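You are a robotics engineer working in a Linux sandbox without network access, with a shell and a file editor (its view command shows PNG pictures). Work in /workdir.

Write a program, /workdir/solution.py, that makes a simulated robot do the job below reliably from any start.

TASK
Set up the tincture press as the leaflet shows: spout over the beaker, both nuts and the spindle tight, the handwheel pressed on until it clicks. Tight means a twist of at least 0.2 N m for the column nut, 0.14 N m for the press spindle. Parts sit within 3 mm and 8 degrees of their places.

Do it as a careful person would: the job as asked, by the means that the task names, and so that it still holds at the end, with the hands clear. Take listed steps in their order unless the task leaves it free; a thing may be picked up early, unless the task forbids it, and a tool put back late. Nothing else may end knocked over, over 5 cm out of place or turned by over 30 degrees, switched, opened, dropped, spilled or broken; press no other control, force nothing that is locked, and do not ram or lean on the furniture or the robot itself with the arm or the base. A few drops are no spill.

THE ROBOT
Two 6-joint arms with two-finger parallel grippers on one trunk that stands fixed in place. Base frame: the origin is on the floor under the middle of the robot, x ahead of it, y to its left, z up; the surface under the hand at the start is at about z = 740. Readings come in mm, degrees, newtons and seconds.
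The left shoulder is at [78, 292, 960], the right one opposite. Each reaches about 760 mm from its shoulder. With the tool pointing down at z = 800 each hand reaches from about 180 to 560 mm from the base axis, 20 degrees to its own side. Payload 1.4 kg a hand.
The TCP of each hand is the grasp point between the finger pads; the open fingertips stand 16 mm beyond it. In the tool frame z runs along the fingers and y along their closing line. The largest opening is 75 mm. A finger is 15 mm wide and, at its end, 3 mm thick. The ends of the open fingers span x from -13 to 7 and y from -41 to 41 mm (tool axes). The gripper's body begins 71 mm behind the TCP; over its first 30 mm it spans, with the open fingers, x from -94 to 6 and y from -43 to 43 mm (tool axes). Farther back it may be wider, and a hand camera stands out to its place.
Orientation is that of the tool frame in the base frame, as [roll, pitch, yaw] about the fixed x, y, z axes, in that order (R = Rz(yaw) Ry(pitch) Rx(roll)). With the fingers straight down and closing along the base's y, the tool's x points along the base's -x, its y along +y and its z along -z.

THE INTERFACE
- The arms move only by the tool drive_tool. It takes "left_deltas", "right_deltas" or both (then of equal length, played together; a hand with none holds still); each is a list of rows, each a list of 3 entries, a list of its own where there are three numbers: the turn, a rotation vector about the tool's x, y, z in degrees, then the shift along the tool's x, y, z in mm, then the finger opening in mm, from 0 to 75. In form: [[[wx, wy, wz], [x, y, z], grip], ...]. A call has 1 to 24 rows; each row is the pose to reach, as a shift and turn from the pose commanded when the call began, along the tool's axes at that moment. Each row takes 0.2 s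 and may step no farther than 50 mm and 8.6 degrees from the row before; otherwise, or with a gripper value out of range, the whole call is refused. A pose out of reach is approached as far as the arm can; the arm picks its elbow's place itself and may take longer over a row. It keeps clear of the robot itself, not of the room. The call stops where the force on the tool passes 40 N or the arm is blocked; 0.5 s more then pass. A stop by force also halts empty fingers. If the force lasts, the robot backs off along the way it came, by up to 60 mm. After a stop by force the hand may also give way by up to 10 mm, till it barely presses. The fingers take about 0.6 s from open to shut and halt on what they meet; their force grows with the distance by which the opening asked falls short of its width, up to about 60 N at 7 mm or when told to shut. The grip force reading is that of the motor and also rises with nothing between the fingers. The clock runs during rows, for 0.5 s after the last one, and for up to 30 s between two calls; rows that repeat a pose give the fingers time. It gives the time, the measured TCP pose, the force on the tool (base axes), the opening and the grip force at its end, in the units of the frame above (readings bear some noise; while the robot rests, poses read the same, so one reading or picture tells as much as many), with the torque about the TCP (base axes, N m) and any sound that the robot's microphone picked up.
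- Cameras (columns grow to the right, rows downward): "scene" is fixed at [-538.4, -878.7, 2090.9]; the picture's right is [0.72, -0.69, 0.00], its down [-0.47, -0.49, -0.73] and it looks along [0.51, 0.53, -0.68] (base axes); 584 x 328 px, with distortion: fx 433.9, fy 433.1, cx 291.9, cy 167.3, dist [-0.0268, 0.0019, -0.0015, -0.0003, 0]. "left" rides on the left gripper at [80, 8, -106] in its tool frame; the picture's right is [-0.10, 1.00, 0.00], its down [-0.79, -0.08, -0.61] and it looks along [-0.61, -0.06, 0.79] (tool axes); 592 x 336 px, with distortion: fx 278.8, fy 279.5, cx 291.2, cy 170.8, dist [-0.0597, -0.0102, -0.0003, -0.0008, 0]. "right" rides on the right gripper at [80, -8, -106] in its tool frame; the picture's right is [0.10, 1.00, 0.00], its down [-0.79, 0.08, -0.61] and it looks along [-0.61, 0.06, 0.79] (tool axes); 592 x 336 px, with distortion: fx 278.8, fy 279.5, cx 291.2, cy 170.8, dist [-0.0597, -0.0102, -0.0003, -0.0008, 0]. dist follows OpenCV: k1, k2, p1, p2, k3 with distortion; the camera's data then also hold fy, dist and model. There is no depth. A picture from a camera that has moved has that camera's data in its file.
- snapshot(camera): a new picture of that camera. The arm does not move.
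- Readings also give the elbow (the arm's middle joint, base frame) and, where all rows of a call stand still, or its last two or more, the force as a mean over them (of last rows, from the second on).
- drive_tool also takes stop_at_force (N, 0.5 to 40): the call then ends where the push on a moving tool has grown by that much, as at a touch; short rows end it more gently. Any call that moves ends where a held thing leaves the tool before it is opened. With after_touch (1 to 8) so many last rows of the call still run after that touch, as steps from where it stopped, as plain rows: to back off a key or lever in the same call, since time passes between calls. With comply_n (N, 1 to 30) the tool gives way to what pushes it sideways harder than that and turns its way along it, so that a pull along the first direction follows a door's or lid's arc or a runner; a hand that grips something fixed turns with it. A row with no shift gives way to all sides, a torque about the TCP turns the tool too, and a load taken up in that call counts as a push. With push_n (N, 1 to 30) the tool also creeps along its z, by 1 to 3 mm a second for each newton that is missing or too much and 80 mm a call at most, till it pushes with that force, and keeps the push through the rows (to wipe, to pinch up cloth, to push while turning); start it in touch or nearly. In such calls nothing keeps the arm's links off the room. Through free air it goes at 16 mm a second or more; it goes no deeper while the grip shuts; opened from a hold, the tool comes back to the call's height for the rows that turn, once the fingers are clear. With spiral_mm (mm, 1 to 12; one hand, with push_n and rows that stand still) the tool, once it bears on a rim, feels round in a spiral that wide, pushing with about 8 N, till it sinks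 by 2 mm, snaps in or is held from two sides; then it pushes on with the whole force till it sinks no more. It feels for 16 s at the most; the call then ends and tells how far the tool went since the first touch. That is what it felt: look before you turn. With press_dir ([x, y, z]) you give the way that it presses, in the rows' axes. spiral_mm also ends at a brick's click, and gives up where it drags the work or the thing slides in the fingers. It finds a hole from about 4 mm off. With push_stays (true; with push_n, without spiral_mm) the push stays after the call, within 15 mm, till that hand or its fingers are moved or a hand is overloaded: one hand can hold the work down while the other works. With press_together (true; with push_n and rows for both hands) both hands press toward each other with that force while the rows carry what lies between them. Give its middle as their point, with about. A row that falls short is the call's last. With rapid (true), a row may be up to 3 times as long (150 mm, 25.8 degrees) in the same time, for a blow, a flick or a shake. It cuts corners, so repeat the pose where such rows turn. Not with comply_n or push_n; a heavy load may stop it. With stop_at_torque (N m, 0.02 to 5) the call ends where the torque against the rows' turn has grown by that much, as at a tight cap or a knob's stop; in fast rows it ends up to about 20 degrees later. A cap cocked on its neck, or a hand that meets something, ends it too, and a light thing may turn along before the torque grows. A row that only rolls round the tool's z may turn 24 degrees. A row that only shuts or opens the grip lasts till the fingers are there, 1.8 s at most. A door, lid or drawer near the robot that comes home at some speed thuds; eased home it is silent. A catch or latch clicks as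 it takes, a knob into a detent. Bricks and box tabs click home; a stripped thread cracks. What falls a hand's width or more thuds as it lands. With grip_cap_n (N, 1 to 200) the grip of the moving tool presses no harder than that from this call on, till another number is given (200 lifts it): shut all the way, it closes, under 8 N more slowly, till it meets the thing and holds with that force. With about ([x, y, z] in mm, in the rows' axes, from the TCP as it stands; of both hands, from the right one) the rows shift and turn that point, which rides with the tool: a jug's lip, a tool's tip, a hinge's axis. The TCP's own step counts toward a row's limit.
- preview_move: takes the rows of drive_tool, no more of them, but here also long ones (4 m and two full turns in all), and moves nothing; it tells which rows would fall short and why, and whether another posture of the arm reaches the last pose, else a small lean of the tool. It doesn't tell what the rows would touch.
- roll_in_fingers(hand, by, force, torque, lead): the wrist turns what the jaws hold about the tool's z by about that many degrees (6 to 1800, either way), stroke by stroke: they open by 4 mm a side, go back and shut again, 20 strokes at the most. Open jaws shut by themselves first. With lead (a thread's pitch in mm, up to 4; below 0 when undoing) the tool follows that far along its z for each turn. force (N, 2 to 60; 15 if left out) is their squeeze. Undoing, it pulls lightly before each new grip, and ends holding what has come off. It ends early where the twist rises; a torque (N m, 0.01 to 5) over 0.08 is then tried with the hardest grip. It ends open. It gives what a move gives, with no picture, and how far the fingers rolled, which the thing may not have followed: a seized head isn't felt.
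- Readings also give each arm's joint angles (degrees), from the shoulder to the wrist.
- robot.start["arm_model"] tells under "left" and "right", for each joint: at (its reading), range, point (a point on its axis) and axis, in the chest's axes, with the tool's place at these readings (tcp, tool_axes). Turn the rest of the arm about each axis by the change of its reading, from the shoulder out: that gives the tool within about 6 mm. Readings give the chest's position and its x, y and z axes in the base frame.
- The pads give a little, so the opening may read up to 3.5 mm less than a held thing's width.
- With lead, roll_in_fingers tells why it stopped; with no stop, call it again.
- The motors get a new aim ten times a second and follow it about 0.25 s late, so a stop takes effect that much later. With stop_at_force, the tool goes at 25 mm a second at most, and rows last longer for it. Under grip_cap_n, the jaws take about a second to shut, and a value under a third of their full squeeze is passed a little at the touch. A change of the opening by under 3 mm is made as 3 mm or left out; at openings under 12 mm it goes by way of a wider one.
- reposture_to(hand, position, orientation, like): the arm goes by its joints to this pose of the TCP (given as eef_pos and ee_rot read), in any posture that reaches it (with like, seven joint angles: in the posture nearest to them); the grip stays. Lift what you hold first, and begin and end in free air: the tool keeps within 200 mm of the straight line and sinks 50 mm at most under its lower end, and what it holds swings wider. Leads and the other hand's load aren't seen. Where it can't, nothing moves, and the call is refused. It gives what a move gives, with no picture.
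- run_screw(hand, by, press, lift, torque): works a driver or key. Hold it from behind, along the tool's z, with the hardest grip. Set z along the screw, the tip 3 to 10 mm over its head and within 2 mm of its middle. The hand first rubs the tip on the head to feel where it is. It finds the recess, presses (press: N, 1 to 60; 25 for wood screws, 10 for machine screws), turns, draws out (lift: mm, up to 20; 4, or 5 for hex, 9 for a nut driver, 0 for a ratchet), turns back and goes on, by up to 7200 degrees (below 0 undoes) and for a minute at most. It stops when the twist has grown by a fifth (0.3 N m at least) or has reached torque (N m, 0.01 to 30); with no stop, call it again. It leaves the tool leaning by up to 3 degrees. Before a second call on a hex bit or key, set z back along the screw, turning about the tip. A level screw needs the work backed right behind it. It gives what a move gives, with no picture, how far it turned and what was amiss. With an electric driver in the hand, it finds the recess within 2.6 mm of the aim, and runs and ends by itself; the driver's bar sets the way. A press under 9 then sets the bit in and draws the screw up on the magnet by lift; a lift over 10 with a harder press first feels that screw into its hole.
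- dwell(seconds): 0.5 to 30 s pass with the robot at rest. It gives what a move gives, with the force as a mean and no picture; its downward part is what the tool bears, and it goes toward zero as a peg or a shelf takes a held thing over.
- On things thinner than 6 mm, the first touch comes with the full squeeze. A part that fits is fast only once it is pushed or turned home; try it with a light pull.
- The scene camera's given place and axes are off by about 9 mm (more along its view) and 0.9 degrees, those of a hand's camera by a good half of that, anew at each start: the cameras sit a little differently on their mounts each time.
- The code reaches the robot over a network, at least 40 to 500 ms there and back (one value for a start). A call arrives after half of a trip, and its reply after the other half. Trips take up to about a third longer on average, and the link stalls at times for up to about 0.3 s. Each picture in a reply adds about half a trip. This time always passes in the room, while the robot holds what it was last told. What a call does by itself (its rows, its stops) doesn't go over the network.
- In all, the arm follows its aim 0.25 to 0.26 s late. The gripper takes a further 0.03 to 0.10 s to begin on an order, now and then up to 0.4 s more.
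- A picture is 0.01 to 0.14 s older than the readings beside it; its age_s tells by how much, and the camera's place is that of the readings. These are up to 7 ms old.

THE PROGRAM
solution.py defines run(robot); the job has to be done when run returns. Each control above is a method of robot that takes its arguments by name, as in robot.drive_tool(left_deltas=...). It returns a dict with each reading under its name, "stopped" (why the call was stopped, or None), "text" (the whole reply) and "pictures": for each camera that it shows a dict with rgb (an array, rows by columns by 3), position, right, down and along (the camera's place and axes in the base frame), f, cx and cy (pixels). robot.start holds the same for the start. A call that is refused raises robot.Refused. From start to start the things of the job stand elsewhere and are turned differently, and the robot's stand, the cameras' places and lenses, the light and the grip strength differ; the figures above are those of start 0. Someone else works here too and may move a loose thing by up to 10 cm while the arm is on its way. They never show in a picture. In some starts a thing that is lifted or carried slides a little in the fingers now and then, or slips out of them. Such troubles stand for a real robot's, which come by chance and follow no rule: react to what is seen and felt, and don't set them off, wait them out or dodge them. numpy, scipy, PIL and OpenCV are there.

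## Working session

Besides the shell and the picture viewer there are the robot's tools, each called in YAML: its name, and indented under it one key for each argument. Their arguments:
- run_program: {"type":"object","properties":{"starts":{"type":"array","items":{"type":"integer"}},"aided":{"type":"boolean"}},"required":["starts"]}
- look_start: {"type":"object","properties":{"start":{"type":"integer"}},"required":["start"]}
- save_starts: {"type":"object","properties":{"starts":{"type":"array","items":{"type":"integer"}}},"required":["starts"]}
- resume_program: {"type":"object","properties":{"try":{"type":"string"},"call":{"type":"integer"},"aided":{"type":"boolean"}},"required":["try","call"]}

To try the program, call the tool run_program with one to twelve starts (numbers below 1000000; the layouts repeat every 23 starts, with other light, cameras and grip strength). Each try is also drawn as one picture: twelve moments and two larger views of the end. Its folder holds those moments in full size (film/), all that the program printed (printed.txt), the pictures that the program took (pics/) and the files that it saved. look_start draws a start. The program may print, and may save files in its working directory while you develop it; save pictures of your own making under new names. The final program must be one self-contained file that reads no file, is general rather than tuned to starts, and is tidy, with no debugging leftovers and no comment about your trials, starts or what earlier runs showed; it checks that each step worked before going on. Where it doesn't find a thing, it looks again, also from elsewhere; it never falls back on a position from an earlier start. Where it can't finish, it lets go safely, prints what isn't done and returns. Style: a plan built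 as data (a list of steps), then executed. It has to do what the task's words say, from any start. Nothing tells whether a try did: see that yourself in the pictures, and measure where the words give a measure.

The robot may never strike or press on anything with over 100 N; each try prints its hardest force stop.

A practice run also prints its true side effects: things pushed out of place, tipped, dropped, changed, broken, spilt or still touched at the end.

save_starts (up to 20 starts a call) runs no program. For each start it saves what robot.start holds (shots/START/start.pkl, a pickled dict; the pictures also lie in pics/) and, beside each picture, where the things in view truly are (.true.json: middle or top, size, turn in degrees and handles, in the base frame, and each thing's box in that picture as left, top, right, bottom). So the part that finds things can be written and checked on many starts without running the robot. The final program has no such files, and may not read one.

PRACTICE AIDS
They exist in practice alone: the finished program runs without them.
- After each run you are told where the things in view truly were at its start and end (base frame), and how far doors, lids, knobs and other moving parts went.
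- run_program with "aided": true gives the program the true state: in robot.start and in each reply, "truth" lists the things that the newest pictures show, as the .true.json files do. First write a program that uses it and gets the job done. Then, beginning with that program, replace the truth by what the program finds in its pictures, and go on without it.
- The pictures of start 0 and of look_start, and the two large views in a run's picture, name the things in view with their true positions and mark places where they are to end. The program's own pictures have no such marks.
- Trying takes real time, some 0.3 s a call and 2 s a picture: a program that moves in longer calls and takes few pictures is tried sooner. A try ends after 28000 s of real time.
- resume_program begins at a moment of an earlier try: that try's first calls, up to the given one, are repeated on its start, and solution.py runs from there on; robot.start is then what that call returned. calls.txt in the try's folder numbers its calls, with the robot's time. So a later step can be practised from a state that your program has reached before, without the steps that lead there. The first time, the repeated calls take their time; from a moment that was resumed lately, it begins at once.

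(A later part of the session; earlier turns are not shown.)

```bash
cd /workdir; cat src/f_planning.py src/g_finding.py
```

```text
# ---------------------------------------------------------------- grips

ANY_TURN = np.arange(0, 360, 7.5)
PAD = np.array([[7.0, 0, -10], [7, 0, 16], [-8, 0, 16], [-29, 0, -10]])
PITCHES = np.arange(-20.0, 61, 5)


def pinch(tip_height, rise, pitches=PITCHES, at=(0.0, 0.0), yaw=0.0):
    """Hand poses with the tips at a height and the pads' middle, `rise` higher, on a vertical line."""
    hands = hand_pose(np.zeros(3), 0, pitches)
    rim = apply(hands, np.vstack([np.linspace(a, b, 60) for a, b in zip(PAD, np.roll(PAD, 1, 0))]))
    lowest = rim[..., 2].min(1)
    across = np.ma.masked_where(np.abs(rim[..., 2] - lowest[:, None] - rise) > 0.5, rim[..., 0])
    places = np.c_[-(across.min(1) + across.max(1)).data / 2, 0 * lowest, tip_height - lowest]
    return pose(rot_z(yaw), [*at, 0]) @ shifted(hands, places)


def pokes(point, yaws, pitches, rolls):
    """Hand poses that rest the tips of the shut fingers on a point."""
    yaw, pitch, roll = grid(yaws, pitches, rolls).T
    hands = hand_pose(np.zeros(3), yaw, pitch) @ pose(rot_z(roll))
    tips = apply(hands, grid([-8.0, 7], [-3, 3], [16]))
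    low = tips[..., 2] < tips[..., 2].min(1, keepdims=True) + 0.5
    return shifted(hands, point - (tips * low[..., None]).sum(1) / low.sum(1, keepdims=True))


def backed_off(T, by):
    """Hand poses drawn back and up, so that what was between the fingers stays in view."""
    return shifted(T, by * unit(0.5 * UP - T[..., :3, 2]))


@dataclass
class Handling:
    """How a kind of part is held: hand poses in its frame, and the turns that leave it looking the same."""
    grips: np.ndarray
    width: float
    force: float = 30.0
    weight: float = 0.4
    turns: tuple = tuple(ANY_TURN)
    gap: float = 20.0
    release: float = 10.0

    @property
    def wide(self):
        return min(75, self.width + self.gap)

    @property
    def loose(self):
        return min(75, self.width + self.release)

    @property
    def spins(self):
        return pose(rot_z(np.array(self.turns, float)))


HANDLING = {
    "beaker": Handling(pinch(18, 8), 40, force=15),
    "pan": Handling(np.vstack([pinch(7, 7, PITCHES[::2], 37.3 * heading(a)[:2], a + way)
                               for a in range(-45, 226, 15) for way in (90, -90)]), 1.5, turns=(0,), gap=22, release=13),
    "plate": Handling(pinch(2.5, 4), 53, gap=18, release=5),
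    "basket": Handling(pinch(45, 8), 58, force=20, gap=17),
    "herb": Handling(pinch(34, 5), 48, force=6, weight=0.2),
    "piston": Handling(pinch(15, 6), 21.6),
    "block": Handling(pinch(6, 8), 44),
    "bar": Handling(pinch(3, 7), 30, force=60, weight=2.5, turns=(0, 180)),
    "nut": Handling(pinch(3, 6), 28, force=60, weight=0.5, release=12),
    "spindle": Handling(np.vstack([hand_pose(67.5 * UP, yaw, way * np.arange(30.0, 141, 7.5)) @ pose(p=[2, 0, -8])
                                   for yaw, way in ((0, 1), (180, -1))]), 26, force=60, weight=1.1, release=12),
    "wheel": Handling(pinch(5, 7), 57, force=60, gap=18),
}


def likenesses(kind, T):
    """The poses in which a part looks as it does in T."""
    return T @ HANDLING[kind].spins if kind in HANDLING and tilt_of(T) < 45 else T[None]


# ---------------------------------------------------------------- the table from above

CELL = 4.0
CELLS = grid(np.arange(130, 860, CELL), span(860, CELL)).reshape(-1, len(span(860, CELL)), 2)


def reach_of(side, points):
    return norm(points[..., :2] - shoulder(side)[:2])


def apart_from(points):
    """A map of the cells' distances from the convex hull of some points; inside it they are negative."""
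    mask = np.zeros(CELLS.shape[:2], np.uint8)
    corners = (points[:, :2] - CELLS[0, 0])[:, ::-1] / CELL
    cv2.fillConvexPoly(mask, cv2.convexHull((16 * corners).astype(np.int32)), 1, shift=4)
    return CELL * (cv2.distanceTransform(1 - mask, cv2.DIST_L2, 5) - cv2.distanceTransform(mask, cv2.DIST_L2, 5))


def on_map(values, points):
    cells = np.clip((points[..., :2] - CELLS[0, 0]) / CELL + 0.5, 0, np.array(values.shape) - 1).astype(int)
    return values[cells[..., 0], cells[..., 1]]


def foot_of(thing):
    """Points of the thing's own frame that outline it from above."""
    return thing.shape.skin[thing.shape.skin[:, 2] < (100 if thing.kind == "spindle" else 16)]


def drawn(shape, T, point, by):
    """The pose of a part that trails behind one of its points when that is drawn over the table."""
    at = apply(T, point)
    lever = (at - apply(T, shape.middle)) * [1, 1, 0]
    turn = np.cross(lever, by)[..., 2] / ((0.75 * shape.radius) ** 2 + norm(lever) ** 2)
    return shifted(turned(T, np.degrees(turn), at), by)


# ---------------------------------------------------------------- free postures and paths

def awkwardness(side, *stages):
    """How near each candidate comes to the limits of the arm. A stage holds one hand pose for each."""
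    postures = [solve(side, hands) for hands in stages]
    least = np.min([slack(q) for q in postures], 0)
    return np.where(least > 4, 3 * np.exp(-np.maximum(least, 0) / 6) + ((postures[0][..., 4] - 90) / 70) ** 2, np.inf)


class Room:
    """Judges postures and paths by their distance from the things, the table and the robot itself."""

    def __init__(self, things):
        self.things, self.beyond, self.off_table = things, np.zeros((200, 200)), None

    def mark_free(self):
        """The table surely reaches as far as the parts; unknown furniture may stand anywhere but before them."""
        self.off_table = apart_from(np.vstack([thing.skin for thing in self.things]))
        unknown = np.ones((200, 200), np.uint8)
        for thing in self.things:
            for side in SIGN if abs(thing.position[1]) < 150 else ["left" if thing.position[1] > 0 else "right"]:
                corners = np.vstack([thing.skin[:, :2], shoulder(side)[:2], [0, 0]])
                cv2.fillConvexPoly(unknown, cv2.convexHull((corners[:, ::-1] / 10 + [100, 50]).astype(np.int32)), 0)
        self.beyond = 10 * cv2.distanceTransform(unknown, cv2.DIST_L2, 3)

    def outside(self, points):
        cells = np.clip(points[..., :2] / 10 + [50, 100], 0, 199).astype(int)
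        return self.beyond[cells[..., 0], cells[..., 1]]

    def standing(self, but):
        return [thing for thing in self.things if thing.parent is None and thing is not but]

    @staticmethod
    def gaps(points, radii, shape, T):
        """Per posture, the least distance of the balls from a shape."""
        near = norm(points - apply(T, shape.middle)) - radii < shape.radius + 40
        found = np.full(near.shape, 40.0)
        found[near] = shape.distance(apply(inverse(T), points[near])) - np.broadcast_to(radii, near.shape)[near]
        return found.min(-1)

    def clearances(self, side, q, opening, skip=(), load=None):
        """Per posture: the distances from the table, from unknown furniture, the body and each thing."""
        points, radii = arm_balls(side, q, opening)
        if load is not None:
            points = np.concatenate([points, apply(forward(side, q), load)], -2)
            radii = np.r_[radii, np.zeros(len(load))]
        points, height = points.astype(np.float32), points[..., 2] - radii - TABLE
        room = np.maximum(70 + 0.45 * height - self.outside(points) - radii, height - 280)
        body = self.gaps(points[:, 8:], (radii + np.where(radii > 34, 14, 8))[8:], BODY, pose())
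        return np.stack([height.min(-1), room.min(-1), body]
                        + [self.gaps(points, radii, thing.shape, thing.pose)
                           for thing in self.things if thing not in skip and not isinstance(thing.parent, Arm)], -1)

    def costs(self, side, stages, opening, skip=()):
        """Adds to the candidates' awkwardness how near they come to the things."""
        costs = awkwardness(side, *stages)
        flat, open_ones = costs.reshape(-1), np.flatnonzero(np.isfinite(costs))
        for part in np.array_split(open_ones, 1 + len(open_ones) // 300) if len(open_ones) else ():
            gaps = np.min([self.clearances(side, solve(side, hands.reshape(-1, 4, 4)[part]), opening, skip)
                           for hands in stages], 0)
            flat[part] += 2 * np.exp(-np.maximum(gaps[:, 2:], 0) / 6).sum(1) + np.maximum(-gaps[:, 1], 0) / 15
            flat[part[(gaps[:, 0] < 0.5) | (gaps[:, 2:].min(1) < 0.5)]] = np.inf
        return flat.reshape(costs.shape)

    def table_costs(self, side, thing, places, grips):
        """For each place and grip: taking the thing up or setting it down."""
        hands = places[..., None, :, :] @ grips
        return self.costs(side, (hands, raised(hands, 20), backed_off(hands, 35), backed_off(hands, 70)),
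                          HANDLING[thing.kind].wide, [thing])

    def seat_costs(self, side, thing, seats, grips, rise):
        """For each seat and grip: lowering the thing from `rise` above it and drawing the hand back."""
        hands = seats[:, None] @ grips
        return self.costs(side, (hands, raised(hands, rise), backed_off(hands, 15), backed_off(hands, 30)),
                          HANDLING[thing.kind].loose, [thing])

    def sweeps(self, side, thing, T, grips, sink, rise, longest):
        """For each grip: the cost of the best stroke round the upright thing at T, its first yaw and its last."""
        handling = HANDLING[thing.kind]
        hands = (T @ handling.spins)[:, None] @ grips
        turning = self.costs(side, [hands, raised(hands, -sink)], handling.loose, [thing])
        coming = self.costs(side, [raised(hands, rise), backed_off(hands, 15), backed_off(hands, 32)],
                            handling.loose, [thing])
        free = turning < np.minimum(turning.min(0) + 2, 9)
        steps = np.cumprod([np.roll(free, k, 0) for k in range(1 + int(longest / 7.5))], 0).sum(0) - 1
        costs = np.where(steps > 3, (turning + coming) / 2 + 25 / np.maximum(steps, 1), np.inf)
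        first, each = costs.argmin(0), np.arange(len(grips))
        return costs[first, each], ANY_TURN[first], ANY_TURN[first] - 7.5 * steps[first, each]

    def stops(self, thing, keep_off=()):
        """Poses in which a part could wait on the table, per spot and yaw, and what the crowding there costs."""
        gaps = np.min([*keep_off, *(apart_from(other.skin) for other in self.standing(thing))], 0)
        spots = CELLS[::5, ::5][((gaps > 15) & (self.off_table < -15))[::5, ::5]]
        places = shifted(lying(thing.kind, 0, 0, ANY_TURN[::2]), np.c_[spots, np.zeros(len(spots))][:, None])
        feet = apply(places, foot_of(thing)[::2])
        gap = on_map(gaps, feet).min(-1)
        crowding = np.where((gap > 8) & (on_map(self.off_table, feet).max(-1) < 10), np.exp(-gap.clip(0) / 20), np.inf)
        left, right = (np.abs(reach_of(side, spots) - 330).clip(70) for side in SIGN)
        costs, chosen = np.minimum(crowding, 1.5).mean(1) * 200, []
        for far in (np.maximum(left, right), left, right) * 3:
            if np.isfinite(costs.min(initial=np.inf)):
                chosen.append((costs + far).argmin())
                costs[norm(spots - spots[chosen[-1]]) < 50] = np.inf
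        return places[chosen], crowding[chosen]

    def margins(self, arm, q, opening):
        load = None if arm.held is None else apply(arm.held.local, arm.held.shape.skin)
        gaps = self.clearances(arm.side, q, opening, load=load)
        gaps[:, 1] += 40
        own, radii = arm_balls(arm.side, q, opening)
        other, other_radii = arm_balls(arm.other.side, arm.other.stance.true_joints(), arm.other.opening)
        big, other_big = radii > 5, other_radii > 5
        apart = norm(own[:, big, None] - other[other_big]) - radii[big, None] - other_radii[other_big]
        return np.minimum(gaps.min(1), apart.min((1, 2)) - 50)

    def vantage(self, arm, points, elevations, distances, crosswise=False):
        """A posture from which the arm's camera sees the points; if asked, from another side than the other one's."""
        target, other = points.mean(0), arm.other
        azimuth, elevation, distance, aside, below = grid(np.arange(0, 360, 15.0), elevations, distances,
                                                          [-24, 0, 24], [12, 20]).T
        eyes = target + distance[:, None] * (rot_z(azimuth) @ rot_y(-elevation))[..., 0]
        hands = hand_pose(np.zeros(3), azimuth + 180 + aside, 52 - elevation + below)
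        q = solve(arm.side, shifted(hands, eyes - apply(hands, arm.mount.local[:3, 3])))
        across = np.abs(heading(azimuth - bearing(apply(other.pose, other.mount.local[:3, 3]) - target))[:, 1])
        costs = (distance / 250 / (0.3 + (across if crosswise else 1)) + np.abs(elevation - elevations[1]) / 80
                 + np.exp(-slack(q) / 6) + norm(q - arm.joints) / 600)
        order = [k for k in np.argsort(costs) if slack(q[k]) > 5][:400]
        balls, radii = arm_balls(other.side, other.stance.true_joints(), other.opening)
        best = (np.inf, None)
        for k in order:
            if costs[k] < best[0] and self.margins(arm, q[k][None], 0)[0] > 25:
                rays = unit(eyes[k] - points)[:, None]
                to_balls = balls - points[:, None]
                along = np.clip((to_balls * rays).sum(-1), 0, distance[k])
                hidden = (norm(to_balls - along[..., None] * rays) < 0.8 * radii + 3).any(1)
                for thing in self.things:
                    to_local = inverse(thing.pose)
                    hidden |= thing.shape.hides(apply(to_local, eyes[k]), apply(to_local, points + 16 * rays[:, 0]))
                best = min(best, (costs[k] + 3 * hidden.mean(), k))
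        return None if best[1] is None else q[best[1]]

    def route(self, arm, goal, opening):
        """The shortest of some paths through the joints' space that keeps clear of everything."""
        start = arm.stance.true_joints()
        ends = forward(arm.side, np.array([start, goal]))[:, :3, 3]
        at_ends = np.minimum(self.margins(arm, np.array([start, goal]), opening), 30)
        lifts = np.array([[0, a, b, -a - b, 0, 0] for a, b in (
            (0, 0), (-8, 4), (-12, 0), (-18, 10), (-22, 0), (0, -14), (-12, -14), (-32, 22), (-35, 5), (-55, 30),
            (-55, 10), (-25, -20), (-75, 40))])
        nodes = [np.clip(q + lifts, LOW + 3, HIGH - 3) for q in (start, goal)]
        nodes[0][0], nodes[1][0] = start, goal

        @functools.lru_cache(maxsize=None)
        def shortfall(a, b):
            qa, qb = nodes[a[0]][a[1]], nodes[b[0]][b[1]]
            q = np.linspace(qa, qb, 2 + int(np.abs(qb - qa).max() / 2.5))
            wanted = np.minimum((at_ends + 0.2 * norm(forward(arm.side, q)[:, None, :3, 3] - ends)).min(1), 33) - 4
            return (wanted - self.margins(arm, q, opening)).max()

        def waypoints(path):
            return [nodes[end][k] for end, k in path]

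        def flaw(path):
            worst = 0.0
            for leg in (0, 2, 1):
                worst = max(worst, shortfall(path[leg], path[leg + 1]) if worst < 12 else 0)
            return worst

        paths = [((0, 0), (0, a), (1, b), (1, 0)) for a in range(len(lifts)) for b in range(len(lifts))]
        paths.sort(key=lambda path: norm(np.diff(waypoints(path), axis=0)).sum())
        best = next((path for path in paths if flaw(path) <= 0), None) or min(paths, key=flaw)
        if flaw(best) >= 12:
            raise Setback("no free path")
        return np.array(waypoints(best))


# ---------------------------------------------------------------- finding the parts

# Brightness, red against green and yellow against blue, as logarithms and compared with the table.
TONES = {"block": (-0.8, 0.51, 0.51), "plate": (-0.7, -0.58, -0.99), "herb": (-1.0, -0.19, 0.3),
         "wheel": (-1.35, -0.04, -0.15), "piston": (0.15, -0.04, -0.11), "base": (-1.0, 0.33, 0.3),
         "rest": (-0.5, 0.22, 0.35), "pan": (-0.2, -0.06, -0.18), "bar": (0.25, -0.06, -0.18),
         "basket": (-0.85, -0.01, -0.02), "nut": (-0.45, 0.24, 0.95), "spindle": (-0.1, -0.06, -0.16),
         "beaker": (-0.05, -0.1, -0.15)}
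LANDMARKS = ("block", "plate", "herb", "wheel", "piston", "rest")
# The yaws that a part's footprint tells apart, and the further turns that only its edges do.
YAWS = {"base": ((0, 30, 60, 90, 120, 150), span(180, 6)), "bar": (span(87, 6), (0, -3, 3)),
        "rest": (span(45, 15), (0, -7, 7)), "spindle": (span(85, 10), (0, -5, 5, 180, 175, 185)),
        "pan": ((0,), span(180, 10))}
IN_REACH = np.min([reach_of(side, CELLS) for side in SIGN], 0) < 790


def from_above(view, height, others=()):
    """The picture's tones over the table's cells, as if all in it were at one height, and which cells it shows."""
    points = apply(inverse(view.camera()), np.dstack([CELLS, np.full(CELLS.shape[:2], TABLE + height)]))
    uv = view.project(points)
    tones = np.log(view.sample(uv) + 8) @ np.array([[1 / 3, 1, 0.5], [1 / 3, -1, 0.5], [1 / 3, 0, -1]], np.float32)
    depth = np.minimum(view.depths(others)[view.index(uv)], 800)
    return tones, view.shows(uv) & (points[..., 2] > 40) & (norm(points) < depth)


def table_tone(views):
    """The commonest tone where the table is bound to be."""
    middle = (np.abs(CELLS[..., 0] - 430) < 190) & (np.abs(CELLS[..., 1]) < 450)
    return np.median(np.vstack([tones[shown & middle] for tones, shown in (from_above(v, 0) for v in views)]), 0)


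@functools.lru_cache(maxsize=None)
def footprint(kind, yaw):
    """Masks of the cells that a part covers, and of those just around it."""
    shape = SHAPES[kind]
    steps = span(1.1 * shape.radius + 20, CELL)
    body = np.zeros((len(steps), len(steps)), np.uint8)
    for solid in shape.solids[:3 if kind == "spindle" else 1]:
        points = 0.85 * apply(lying(kind, 0, 0, yaw), np.vstack(solid.skin()))[:, 1::-1]
        cv2.fillConvexPoly(body, cv2.convexHull((16 * (points - steps[0]) / CELL).astype(np.int32)), 1, shift=4)
    apart = CELL * cv2.distanceTransform(1 - body, cv2.DIST_L2, 3) - 0.15 * shape.high[1]
    return [(mask / mask.sum()).astype(np.float32) for mask in (body, (apart > 5) & (apart < 18))]


def colour_fit(views, kind, yaws, others):
    """For each yaw and cell: how much it looks like a part of that colour with bare table around it."""
    tone = np.array(TONES[kind])
    height = 11 if kind == "spindle" else 0.6 * SHAPES[kind].solids[0].corners()[:, 2].max()
    layers = np.zeros((3, *CELLS.shape[:2]), np.float32)
    for view in views:
        tones, shown = from_above(view, height, others)
        shown = shown * (300 / np.maximum(norm(CELLS - view.camera()[:2, 3]), 300)) ** 2
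        alike, bare, shaded = (np.exp(-0.5 * np.square((tones - view.arm.table_tone - mean) / spread).sum(-1))
                               for mean, spread in ((tone, [0.45, 0.035, 0.045] + np.abs(tone) * [0, 0.2, 0.22]),
                                                    (0, (0.35, 0.04, 0.05)), (0, (0.7, 0.045, 0.06))))
        layers += shown * np.array([np.ones(bare.shape), np.maximum(alike - bare, 0), shaded])

    def share(layer, mask):
        return cv2.filter2D(layer / np.maximum(layers[0], 0.3), -1, mask) / np.maximum(
            cv2.filter2D(np.minimum(layers[0] / 0.3, 1), -1, mask), 0.7)

    return np.array([share(layers[1], body) * share(layers[2], around) ** 2
                     for body, around in (footprint(kind, yaw) for yaw in yaws)])


def edge_fit(views, thing, others):
    """How well a thing's outline meets edges at best when it is shifted over the table, and its pose there."""
    reach = 8 + 0.15 * thing.shape.radius + 0.3 * min(thing.shape.height, 70)
    shifts = grid(*[span(reach, max(reach / 9, 2))] * 2).astype(np.float32)
    total, count, T = 0.0, 0.0, thing.pose
    for view in views:
        points, directions, _ = view.outline(thing, others)
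        if len(points) >= 14:
            every = 1 + len(points) // 90
            uv, normals, moves = view.linearise(inverse(view.camera()), apply(T, points[::every]),
                                                directions[::every] @ T[:3, :3].T)
            weight = len(points) * norm(moves).mean() ** 2
            total += weight * view.edge_score(uv + np.tensordot(shifts, moves[:, :2], (1, 1)), normals, 2.0).mean(1)
            count += weight
    return (total.max() / count, shifted(T, np.r_[shifts[total.argmax()], 0])) if count else (0.0, T)


def sightings(views, kind, allowed, others=(), most=4):
    """Scores and poses of what may be a part of that kind among the allowed cells, the best first."""
    yaws, turns = YAWS.get(kind, ((0,), (0,)))
    maps = colour_fit(views, kind, yaws, others)
    colour, found = maps.max(0) * allowed, []
    floor = max(0.03, 0.3 * colour.max())
    while len(found) < most and colour.max() > floor:
        cell = best_of(-colour)
        yaw = yaws[maps[(slice(None), *cell)].argmax()]
        edges, T = max((edge_fit(views, Thing(kind, lying(kind, *CELLS[cell], yaw + turn)), others) for turn in turns),
                       key=lambda fit: fit[0])
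        found.append((colour[cell] * (edges / 0.3) ** 2, T))
        colour[norm(CELLS - CELLS[cell]) < 15 + SHAPES[kind].radius] = 0
    return sorted(found, key=lambda entry: -entry[0])


def line_up(belief, views, kinds, together):
    """Learns the arms' errors roughly, from boldly coloured parts that several pictures show."""
    seen = [(score, view, Thing(kind, T)) for kind in kinds for view in views
            for score, T in sightings([view], kind, IN_REACH, most=2) if score > 0.25]
    seen.sort(key=lambda entry: -entry[0])
    pixels = np.array([view.pixels(thing.middle) for _, view, thing in seen])
    marks = [next(k for k, (_, _, first) in enumerate(seen)
                  if first.kind == thing.kind and norm(first.middle - thing.middle) < together) for _, _, thing in seen]
    firsts, marks = np.unique(marks, return_inverse=True)
    places = np.array([seen[k][2].middle for k in firsts])
    arms = list(dict.fromkeys(view.arm for view in views))
    roots = [np.linalg.cholesky(offset_prior(arm.side)) for arm in arms]

    def misses(x):
        for arm, root, error in zip(arms, roots, x[:12].reshape(2, 6)):
            arm.offset = root @ error
        points = (places + np.c_[x[12:].reshape(-1, 2), np.zeros(len(places))])[marks]
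        shown = {view: view.pixels(points) for view in views}
        return np.array([shown[view][k] for k, (_, view, _) in enumerate(seen)]) - pixels

    x = np.zeros(12 + 2 * len(places))
    for doubt in (40, 15, 5, 3):
        weights = 0.5 / np.hypot(1, norm(misses(x)) / doubt) ** 2
        x = least_squares(lambda x: np.r_[(misses(x) * weights[:, None]).ravel(), x[:12], x[12:] / 200], x).x
    misses(x)
    for arm in arms:
        belief.reset(arm, 0.2 * offset_prior(arm.side))


def pick_out(belief, views, thing, allowed):
    """Looks for a part among the allowed cells. Where one place stands out, puts it there; else lists the likely ones."""
    others, facing = [other for other in belief.things if other is not thing], thing.pose[:3, 0]
    for other in others:
        if other.parent is None:
            allowed = allowed & (apart_from(other.skin) > 6)
    before, found = belief.saved(thing), []
    for score, T in sightings(views, thing.kind, allowed, others)[:3]:
        if score > 0.03 and not any(norm(middle - Thing(thing.kind, T).middle) < 40 for _, middle, _ in found):
            alike = likenesses(thing.kind, T)
            belief.put(thing, None, alike[(alike[:, :3, 0] @ facing).argmax()], doubt_on_table(thing.kind, 6))
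            weights = np.array([len(view.outline(thing, others)[0]) / norm(view.camera()[:3, 3] - thing.middle) ** 3
                                for view in views])
            order = np.argsort(-weights)[:4]
            supports = [belief.match(views[k], thing, 0.4) for k in order]
            thing.support = supports @ weights[order] / (weights[order].sum() + 1e-12)
            found.append((score * thing.support, thing.middle, belief.saved(thing)))
            belief.restore(before)
    found.sort(key=lambda entry: -entry[0])
    best, rival = ([sure for sure, _, _ in found] + [0, 0])[:2]
    if best > 0.085 and (best > 2.5 * rival or thing.kind == "nut"):
        belief.restore(found[0][2])
        return True, []
    return False, [middle for _, middle, _ in found]
```

```bash
cd /workdir; cat src/i_carrier.py
```

```text
# ---------------------------------------------------------------- taking, setting down and drawing over the table

RELAY = 1.5  # the cost of setting a part down and taking it up once more
STEP = 15.0
# Points on top of the low parts where a fingertip can draw them along.
TOUCH_POINTS = {"bar": ((0, 0, 22), (-72, 0, 17.8), (72, 0, 17.8)), "plate": ((0, 0, 10),), "nut": ((0, 0, 14),),
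                "wheel": ((0, 0, 18),), "block": ((0, 0, 24),), "piston": ((0, 0, 29.5),), "pan": ((0, 0, 10),),
                "spindle": ((-12.8, 0, 67.5),), "herb": ((0, 0, 47),)}


@dataclass
class Haul:
    """A way to draw a part over the table: by which of its points, with which hand pose, and through which poses."""
    cost: float
    point: np.ndarray
    path: np.ndarray
    in_the_way: list
    arm: Arm = None
    hand: np.ndarray = None


class Carrier(Scout):
    """Moves parts about on the table and gets them into the right hand."""

    def __init__(self, robot):
        super().__init__(robot)
        self.whim, self.chance, self.waiting = 0.0, np.random.default_rng(0), set()

    def best(self, costs, whim=0.0):
        """The index of the least cost; after a setback, of one of the lesser ones."""
        if np.isinf(costs.min(initial=np.inf)):
            raise Setback("the arms cannot get there")
        return best_of(costs + (self.whim + whim) * self.chance.random(costs.shape))

    def see_held(self, arm, eyes, *others, slip=1.0):
        """Updates how the held part lies in the fingers, with a wider search if it has swung or slid."""
        thing = arm.held
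        if thing.kind != "pan" and arm.opening < HANDLING[thing.kind].width - 8:
            raise Setback(f"the {thing.kind} slipped out of the fingers")
        self.belief.let_slip(thing, slip)
        self.see(eyes, *others, thing)
        if thing.support < 0.55:
            swings = [pose(rot_y(angle), [0, 0, 8 + slide]) @ pose(p=[0, 0, -8]) @ thing.local
                      for angle in span(24, 6) for slide in (0, 5)]
            if thing.kind == "pan":
                swings += [inverse(arm.pose) @ turned(thing.pose, angle, arm.pose[:3, 3]) for angle in span(30, 5)]
            self.belief.let_slip(thing, 2)
            thing.support = max(thing.support, self.belief.match(self.views[0], thing, max(thing.support + 0.08, 0.4), swings))
        return thing.support >= 0.4

    def grasp(self, arm, thing, grip):
        """Takes up the part that the hand hovers over."""
        handling, lift = HANDLING[thing.kind], 20 if thing.parent is None else 35
        arm.glide(backed_off(thing.pose @ grip, 22))
        self.see([arm], thing)
        arm.glide(thing.pose @ grip, speed=8)
        if norm(arm.pose[:3, 3] - (thing.pose @ grip)[:3, 3]) > 2:
            arm.settle(thing.pose @ grip)
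        self.see([arm], thing)
        arm.jaws(0, 5, grip_cap_n=handling.force)
        local = inverse(arm.pose) @ thing.pose
        if not -5 < arm.opening - handling.width < 3:
            arm.jaws(handling.wide)
            raise Setback(f"the jaws missed the {thing.kind}")
        local[1, 3] = inverse(grip)[1, 3]
        self.belief.put(thing, arm, local, (1.5, 1.5, 1, 2, 2, 2))
        arm.held = thing
        arm.glide(raised(arm.pose, lift), backed_off(raised(arm.pose, lift), 50 - lift), speed=15)
        if not self.see_held(arm, [arm]) and thing.kind == "pan":
            raise Setback("the pan is not in the fingers")

    def take(self, thing, onward):
        """Takes a part with the arm and grip that suit best; `onward()` gives, per arm and grip, the cost of going on."""
        handling, moves = HANDLING[thing.kind], 0
        if thing not in self.things and not self.search(thing, [], IN_REACH):
            raise Setback(f"the {thing.kind} is nowhere to be seen")
        for attempt in range(10):
            places = likenesses(thing.kind, thing.pose)
            costs = np.array([self.room.table_costs(arm.side, thing, places, handling.grips) for arm in self.arms])
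            if costs.min() > 4.5 and thing.parent is None and moves < 6 and self.free_up(thing):
                moves += 1
                continue
            a, k, g = self.best(costs + onward(costs.min(1))[:, None], max(attempt - moves - 1, 0))
            arm, grip = self.arms[a], inverse(thing.pose) @ places[k] @ handling.grips[g]
            self.park(arm.other)
            self.travel(arm, backed_off(thing.pose @ grip, 70), handling.wide)
            if self.confirm(arm, thing):
                self.grasp(arm, thing, grip)
                return arm
        raise Setback(f"the {thing.kind} could not be taken")

    def let_go(self, arm, parent, T, spread):
        """Opens the jaws on the held part, which then stands at T, and draws the hand back."""
        thing = arm.held
        arm.jaws(HANDLING[thing.kind].loose, 3)
        self.belief.put(thing, parent, T if parent is None else inverse(parent.pose) @ T, spread)
        arm.held = None
        self.withdraw(arm, 30)

    def set_down(self, arm, places, extra):
        """Sets the held part down in the one of those poses that suits best, given an extra cost for each."""
        thing = arm.held
        place = places[self.best(self.room.table_costs(arm.side, thing, places, inverse(thing.local)[None])[..., 0] + extra)]
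        self.park(arm.other)
        self.travel(arm, raised(place @ inverse(thing.local), 30))
        self.see_held(arm, [arm])
        arm.bear([place @ inverse(thing.local)], thing.local[:3, 3], -1.5 * UP, speed=8, shake=1.2)
        arm.relax()
        self.let_go(arm, None, pose(place[:3, :3], [*thing.position[:2], place[2, 3]]), doubt_on_table(thing.kind, 3))
        self.see([arm], thing)

    def nearest_side(self, thing):
        return min(SIGN, key=lambda side: reach_of(side, thing.middle))

    def fetch(self, thing, seating):
        """Gets a part into a hand that can seat it, if need be by way of the table. `seating` prices an arm's grips."""
        grips = HANDLING[thing.kind].grips
        direct = np.array([seating(arm.side, grips) for arm in self.arms])
        alike = 1 if thing.kind == "spindle" else min(24, len(HANDLING[thing.kind].turns))

        def relays():
            places, crowding = self.room.stops(thing)
            there = np.array([self.room.table_costs(arm.side, thing, places, grips) for arm in self.arms])
            later = (there + direct[:, None, None]).min((0, 3)).reshape(-1, alike, 24 // alike).min(1)
            return places, there, np.tile(later, alike) + crowding + RELAY

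        def onward(taking):
            if (taking + direct).min() < taking.min() + direct.min() + RELAY:
                return direct
            _, there, later = relays()
            return np.minimum(direct, (there + later[..., None]).min((1, 2), initial=np.inf))

        for relayed in range(4):
            arm = thing.parent if isinstance(thing.parent, Arm) else self.take(thing, onward)
            grip = inverse(thing.local)[None]
            cost = seating(arm.side, grip)[0] - relayed
            if cost < direct.min() + RELAY:
                return arm
            places, _, later = relays()
            if cost < (self.room.table_costs(arm.side, thing, places, grip)[..., 0] + later).min(initial=np.inf):
                return arm
            self.set_down(arm, places, later)
        raise Setback(f"no grip on the {thing.kind} suits its seat")

    def put_aside(self, thing, keep_off):
        places, crowding = self.room.stops(thing, [keep_off])
        there = np.array([self.room.table_costs(arm.side, thing, places, HANDLING[thing.kind].grips) for arm in self.arms])
        arm = self.take(thing, lambda _: (there + crowding[..., None]).min((1, 2), initial=np.inf))
        self.set_down(arm, places, crowding + np.min([reach_of(side, places[..., 3]) for side in SIGN], 0) / 400)

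    def holds(self, thing):
        """Points by which a part can be drawn, each with hand poses and their extra costs."""
        if thing is self.base:
            heights = (75, 95, 115, 135)
            grips = np.vstack([pinch(height, 8, PITCHES[4::2]) for height in heights])
            for at in COLUMNS:
                hands = (thing.pose @ pose(rot_z(ANY_TURN[::2]), [*at, 0]))[:, None] @ grips
                yield np.r_[at, 110], hands.reshape(-1, 4, 4), np.tile(np.repeat(heights, len(grips) // 4) / 60, 24)
        for point in np.array(TOUCH_POINTS.get(thing.kind, ()), float):
            hands = pokes(apply(thing.pose, point) + UP, ANY_TURN, [0, 15, 30, 40, 45, 50, 55, 59, 62], [0, 90, -90])
            yield point, hands, (180 - tilt_of(hands)) / 40

    def plan_haul(self, thing, merit, worth):
        """The best way to draw a part to where `merit` is low, if it costs less than `worth`."""
        opening, foot, hauls, starts = 34 if thing is self.base else 0, foot_of(thing), [], {}
        maps = {other: apart_from(other.skin) for other in self.room.standing(thing)}
        movable = [other for other in maps if self.can_take(other)]
        lengths = STEP * np.arange(1, 21)
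        for point, hands, extra in self.holds(thing):
            places = [thing.pose]
            for _ in lengths:
                places.append(drawn(thing.shape, places[-1], point, STEP * heading(np.arange(0, 360, 10.0))))
            places = np.stack(places[1:], 1)
            off_table = on_map(self.room.off_table, apply(places, np.array([thing.shape.middle, point]))).max(-1) > -15
            astray = self.room.outside(apply(places, foot)).max(-1) > 30
            costs = merit(places) + lengths / 400 + np.where(np.cumsum(off_table | astray, 1) > 0, np.inf, 0)
            met = {}
            for other, gaps in maps.items():
                wanted = np.minimum(on_map(gaps, apply(thing.pose, foot)).min() - 3, 5 + 0.05 * lengths)
                met[other] = np.cumsum(on_map(gaps, apply(places, foot)).min(-1) < wanted, 1) > 0
                costs = costs + np.where(met[other], RELAY if other in movable else np.inf, 0)
            starts[tuple(point)] = [(hands, extra + self.room.costs(
                arm.side, [hands, backed_off(hands, 20), backed_off(hands, 50)], opening)) for arm in self.arms]
            hauls += [Haul(costs[way, step], point, places[way, :step + 1], [other for other in met if met[other][way, step]])
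                      for way, step in np.argwhere(costs < worth)]
        hauls.sort(key=lambda haul: haul.cost)
        best, before = Haul(np.inf, None, None, []), thing.local
        least = min(costs.min() for each in starts.values() for _, costs in each) if starts else np.inf
        for haul in hauls[:40] + hauls[40:400:6]:
            for arm, (hands, costs) in zip(self.arms, starts[tuple(haul.point)]):
                kept = np.flatnonzero(haul.cost + costs < best.cost)
                costs = costs[kept]
                for thing.local in haul.path[[-1, len(haul.path) // 2]]:
                    there = shifted(hands[kept], apply(thing.local, haul.point) - apply(before, haul.point))
                    costs = costs + 0.5 * self.room.costs(arm.side, [there, backed_off(there, 35)], opening, haul.in_the_way)
                thing.local = before
                if haul.cost + costs.min(initial=np.inf) < best.cost:
                    best = replace(haul, cost=haul.cost + costs.min(), arm=arm, hand=hands[kept[costs.argmin()]])
        return best if best.cost - least < worth + 1 else None

    def can_take(self, thing):
        """Whether a part is within easy reach and not itself waiting for room."""
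        if thing.kind not in HANDLING or thing in self.waiting:
            return False
        hands = likenesses(thing.kind, thing.pose)[:, None] @ HANDLING[thing.kind].grips
        return any((awkwardness(side, hands)[tilt_of(hands) > 124] < 1.5).any() for side in SIGN)

    def haul(self, thing, merit, worth):
        """Clears the way and draws a part along, if a way is worth it. Tells whether one was."""
        for _ in range(8):
            haul = self.plan_haul(thing, merit, worth)
            if haul is None:
                return False
            if haul.in_the_way:
                swept = apart_from(apply(np.vstack([thing.pose[None], haul.path]), foot_of(thing)).reshape(-1, 3))
                self.put_aside(min(haul.in_the_way, key=lambda other: other.middle[0]), swept - 15)
                continue
            hold = inverse(thing.pose) @ haul.hand
            self.park(haul.arm.other)
            self.travel(haul.arm, backed_off(haul.hand, 50), 34 if thing is self.base else 0)
            if self.see([haul.arm], thing) if thing is self.base else self.confirm(haul.arm, thing):
                self.drag(haul.arm, thing, haul.point, thing.pose @ hold, apply(haul.path[-1], haul.point))
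                return True
            self.search(thing, self.views, norm(CELLS - thing.middle[:2]) < 130)
        raise Setback(f"the way for the {thing.kind} could not be cleared")

    def drag(self, arm, thing, point, hand, to):
        """Pinches the base by a column, or presses a fingertip on a part, and draws that point to a place."""
        way, tip = (to - apply(thing.pose, point)) * [1, 1, 0], apply(inverse(hand) @ thing.pose, point)
        arm.settle(hand, speed=8)
        if thing is self.base:
            force = 6 * unit(way)
            arm.jaws(0, 4, grip_cap_n=30)
        else:
            force = (2 + 0.5 * HANDLING[thing.kind].weight) * unit(way) - 4 * UP
            arm.bear([hand], tip, -4 * UP)
        for share in np.linspace(0, 1, 1 + math.ceil(norm(way) / 60))[1:]:
            before = apply(arm.pose, tip)
            arm.bear([shifted(hand, share * way)], tip, force, speed=8)
            T = drawn(thing.shape, thing.pose, point, (apply(arm.pose, tip) - before) * [1, 1, 0])
            self.belief.put(thing, None, T, doubt_on_table(thing.kind, 4))
            if not self.see([arm], thing, guesses=[turned(T, angle, apply(T, point)) for angle in span(24, 6)]):
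                break
        arm.relax()
        if thing is self.base:
            arm.jaws(34)
        self.withdraw(arm, 45)
        self.belief.loosen(thing, doubt_on_table(thing.kind, 2))
        if not self.see([arm], thing) or thing.support < 0.55:
            self.search(thing, self.views, norm(CELLS - thing.middle[:2]) < 130)

    def free_up(self, thing):
        """Draws a part nearer, or else takes away what stands before it. Tells whether there was a way to."""
        if not self.can_take(thing) and self.draw_near(thing):
            return True
        back = (shoulder(self.nearest_side(thing)) - thing.middle) * [1, 1, 0]
        lane = apart_from(np.vstack([thing.skin, thing.skin + unit(back) * np.clip(norm(back) - 450, 0, 170)])) - 45
        near = [other for other in self.room.standing(thing) if on_map(lane, other.skin).min() < 0 and self.can_take(other)]
        if not near:
            return self.draw_near(thing)
        self.waiting.add(thing)
        try:
            self.put_aside(min(near, key=lambda other: on_map(lane, other.skin).min() - other.shape.height), lane)
        finally:
            self.waiting.remove(thing)
        return True

    def draw_near(self, thing):
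        """Draws a part that no hand can take to where one can."""
        grips = HANDLING[thing.kind].grips
        spins = pose()[None] if thing.kind == "spindle" else HANDLING[thing.kind].spins[::1 + len(HANDLING[thing.kind].turns) // 16]
        hands = (spins[:, None] @ grips[::2]).reshape(-1, 4, 4)
        crowd = np.min([apart_from(other.skin) for other in self.room.standing(thing)], 0)

        def merit(places):
            tries = places[..., None, :, :] @ hands
            ease = np.min([awkwardness(side, tries) + ((180 - tilt_of(tries)) / 40) ** 2 for side in SIGN], (0, -1))
            return ease + 3 * np.exp(-on_map(crowd, apply(places, foot_of(thing))).min(-1).clip(0, None) / 15)

        return self.haul(thing, merit, 7)
```

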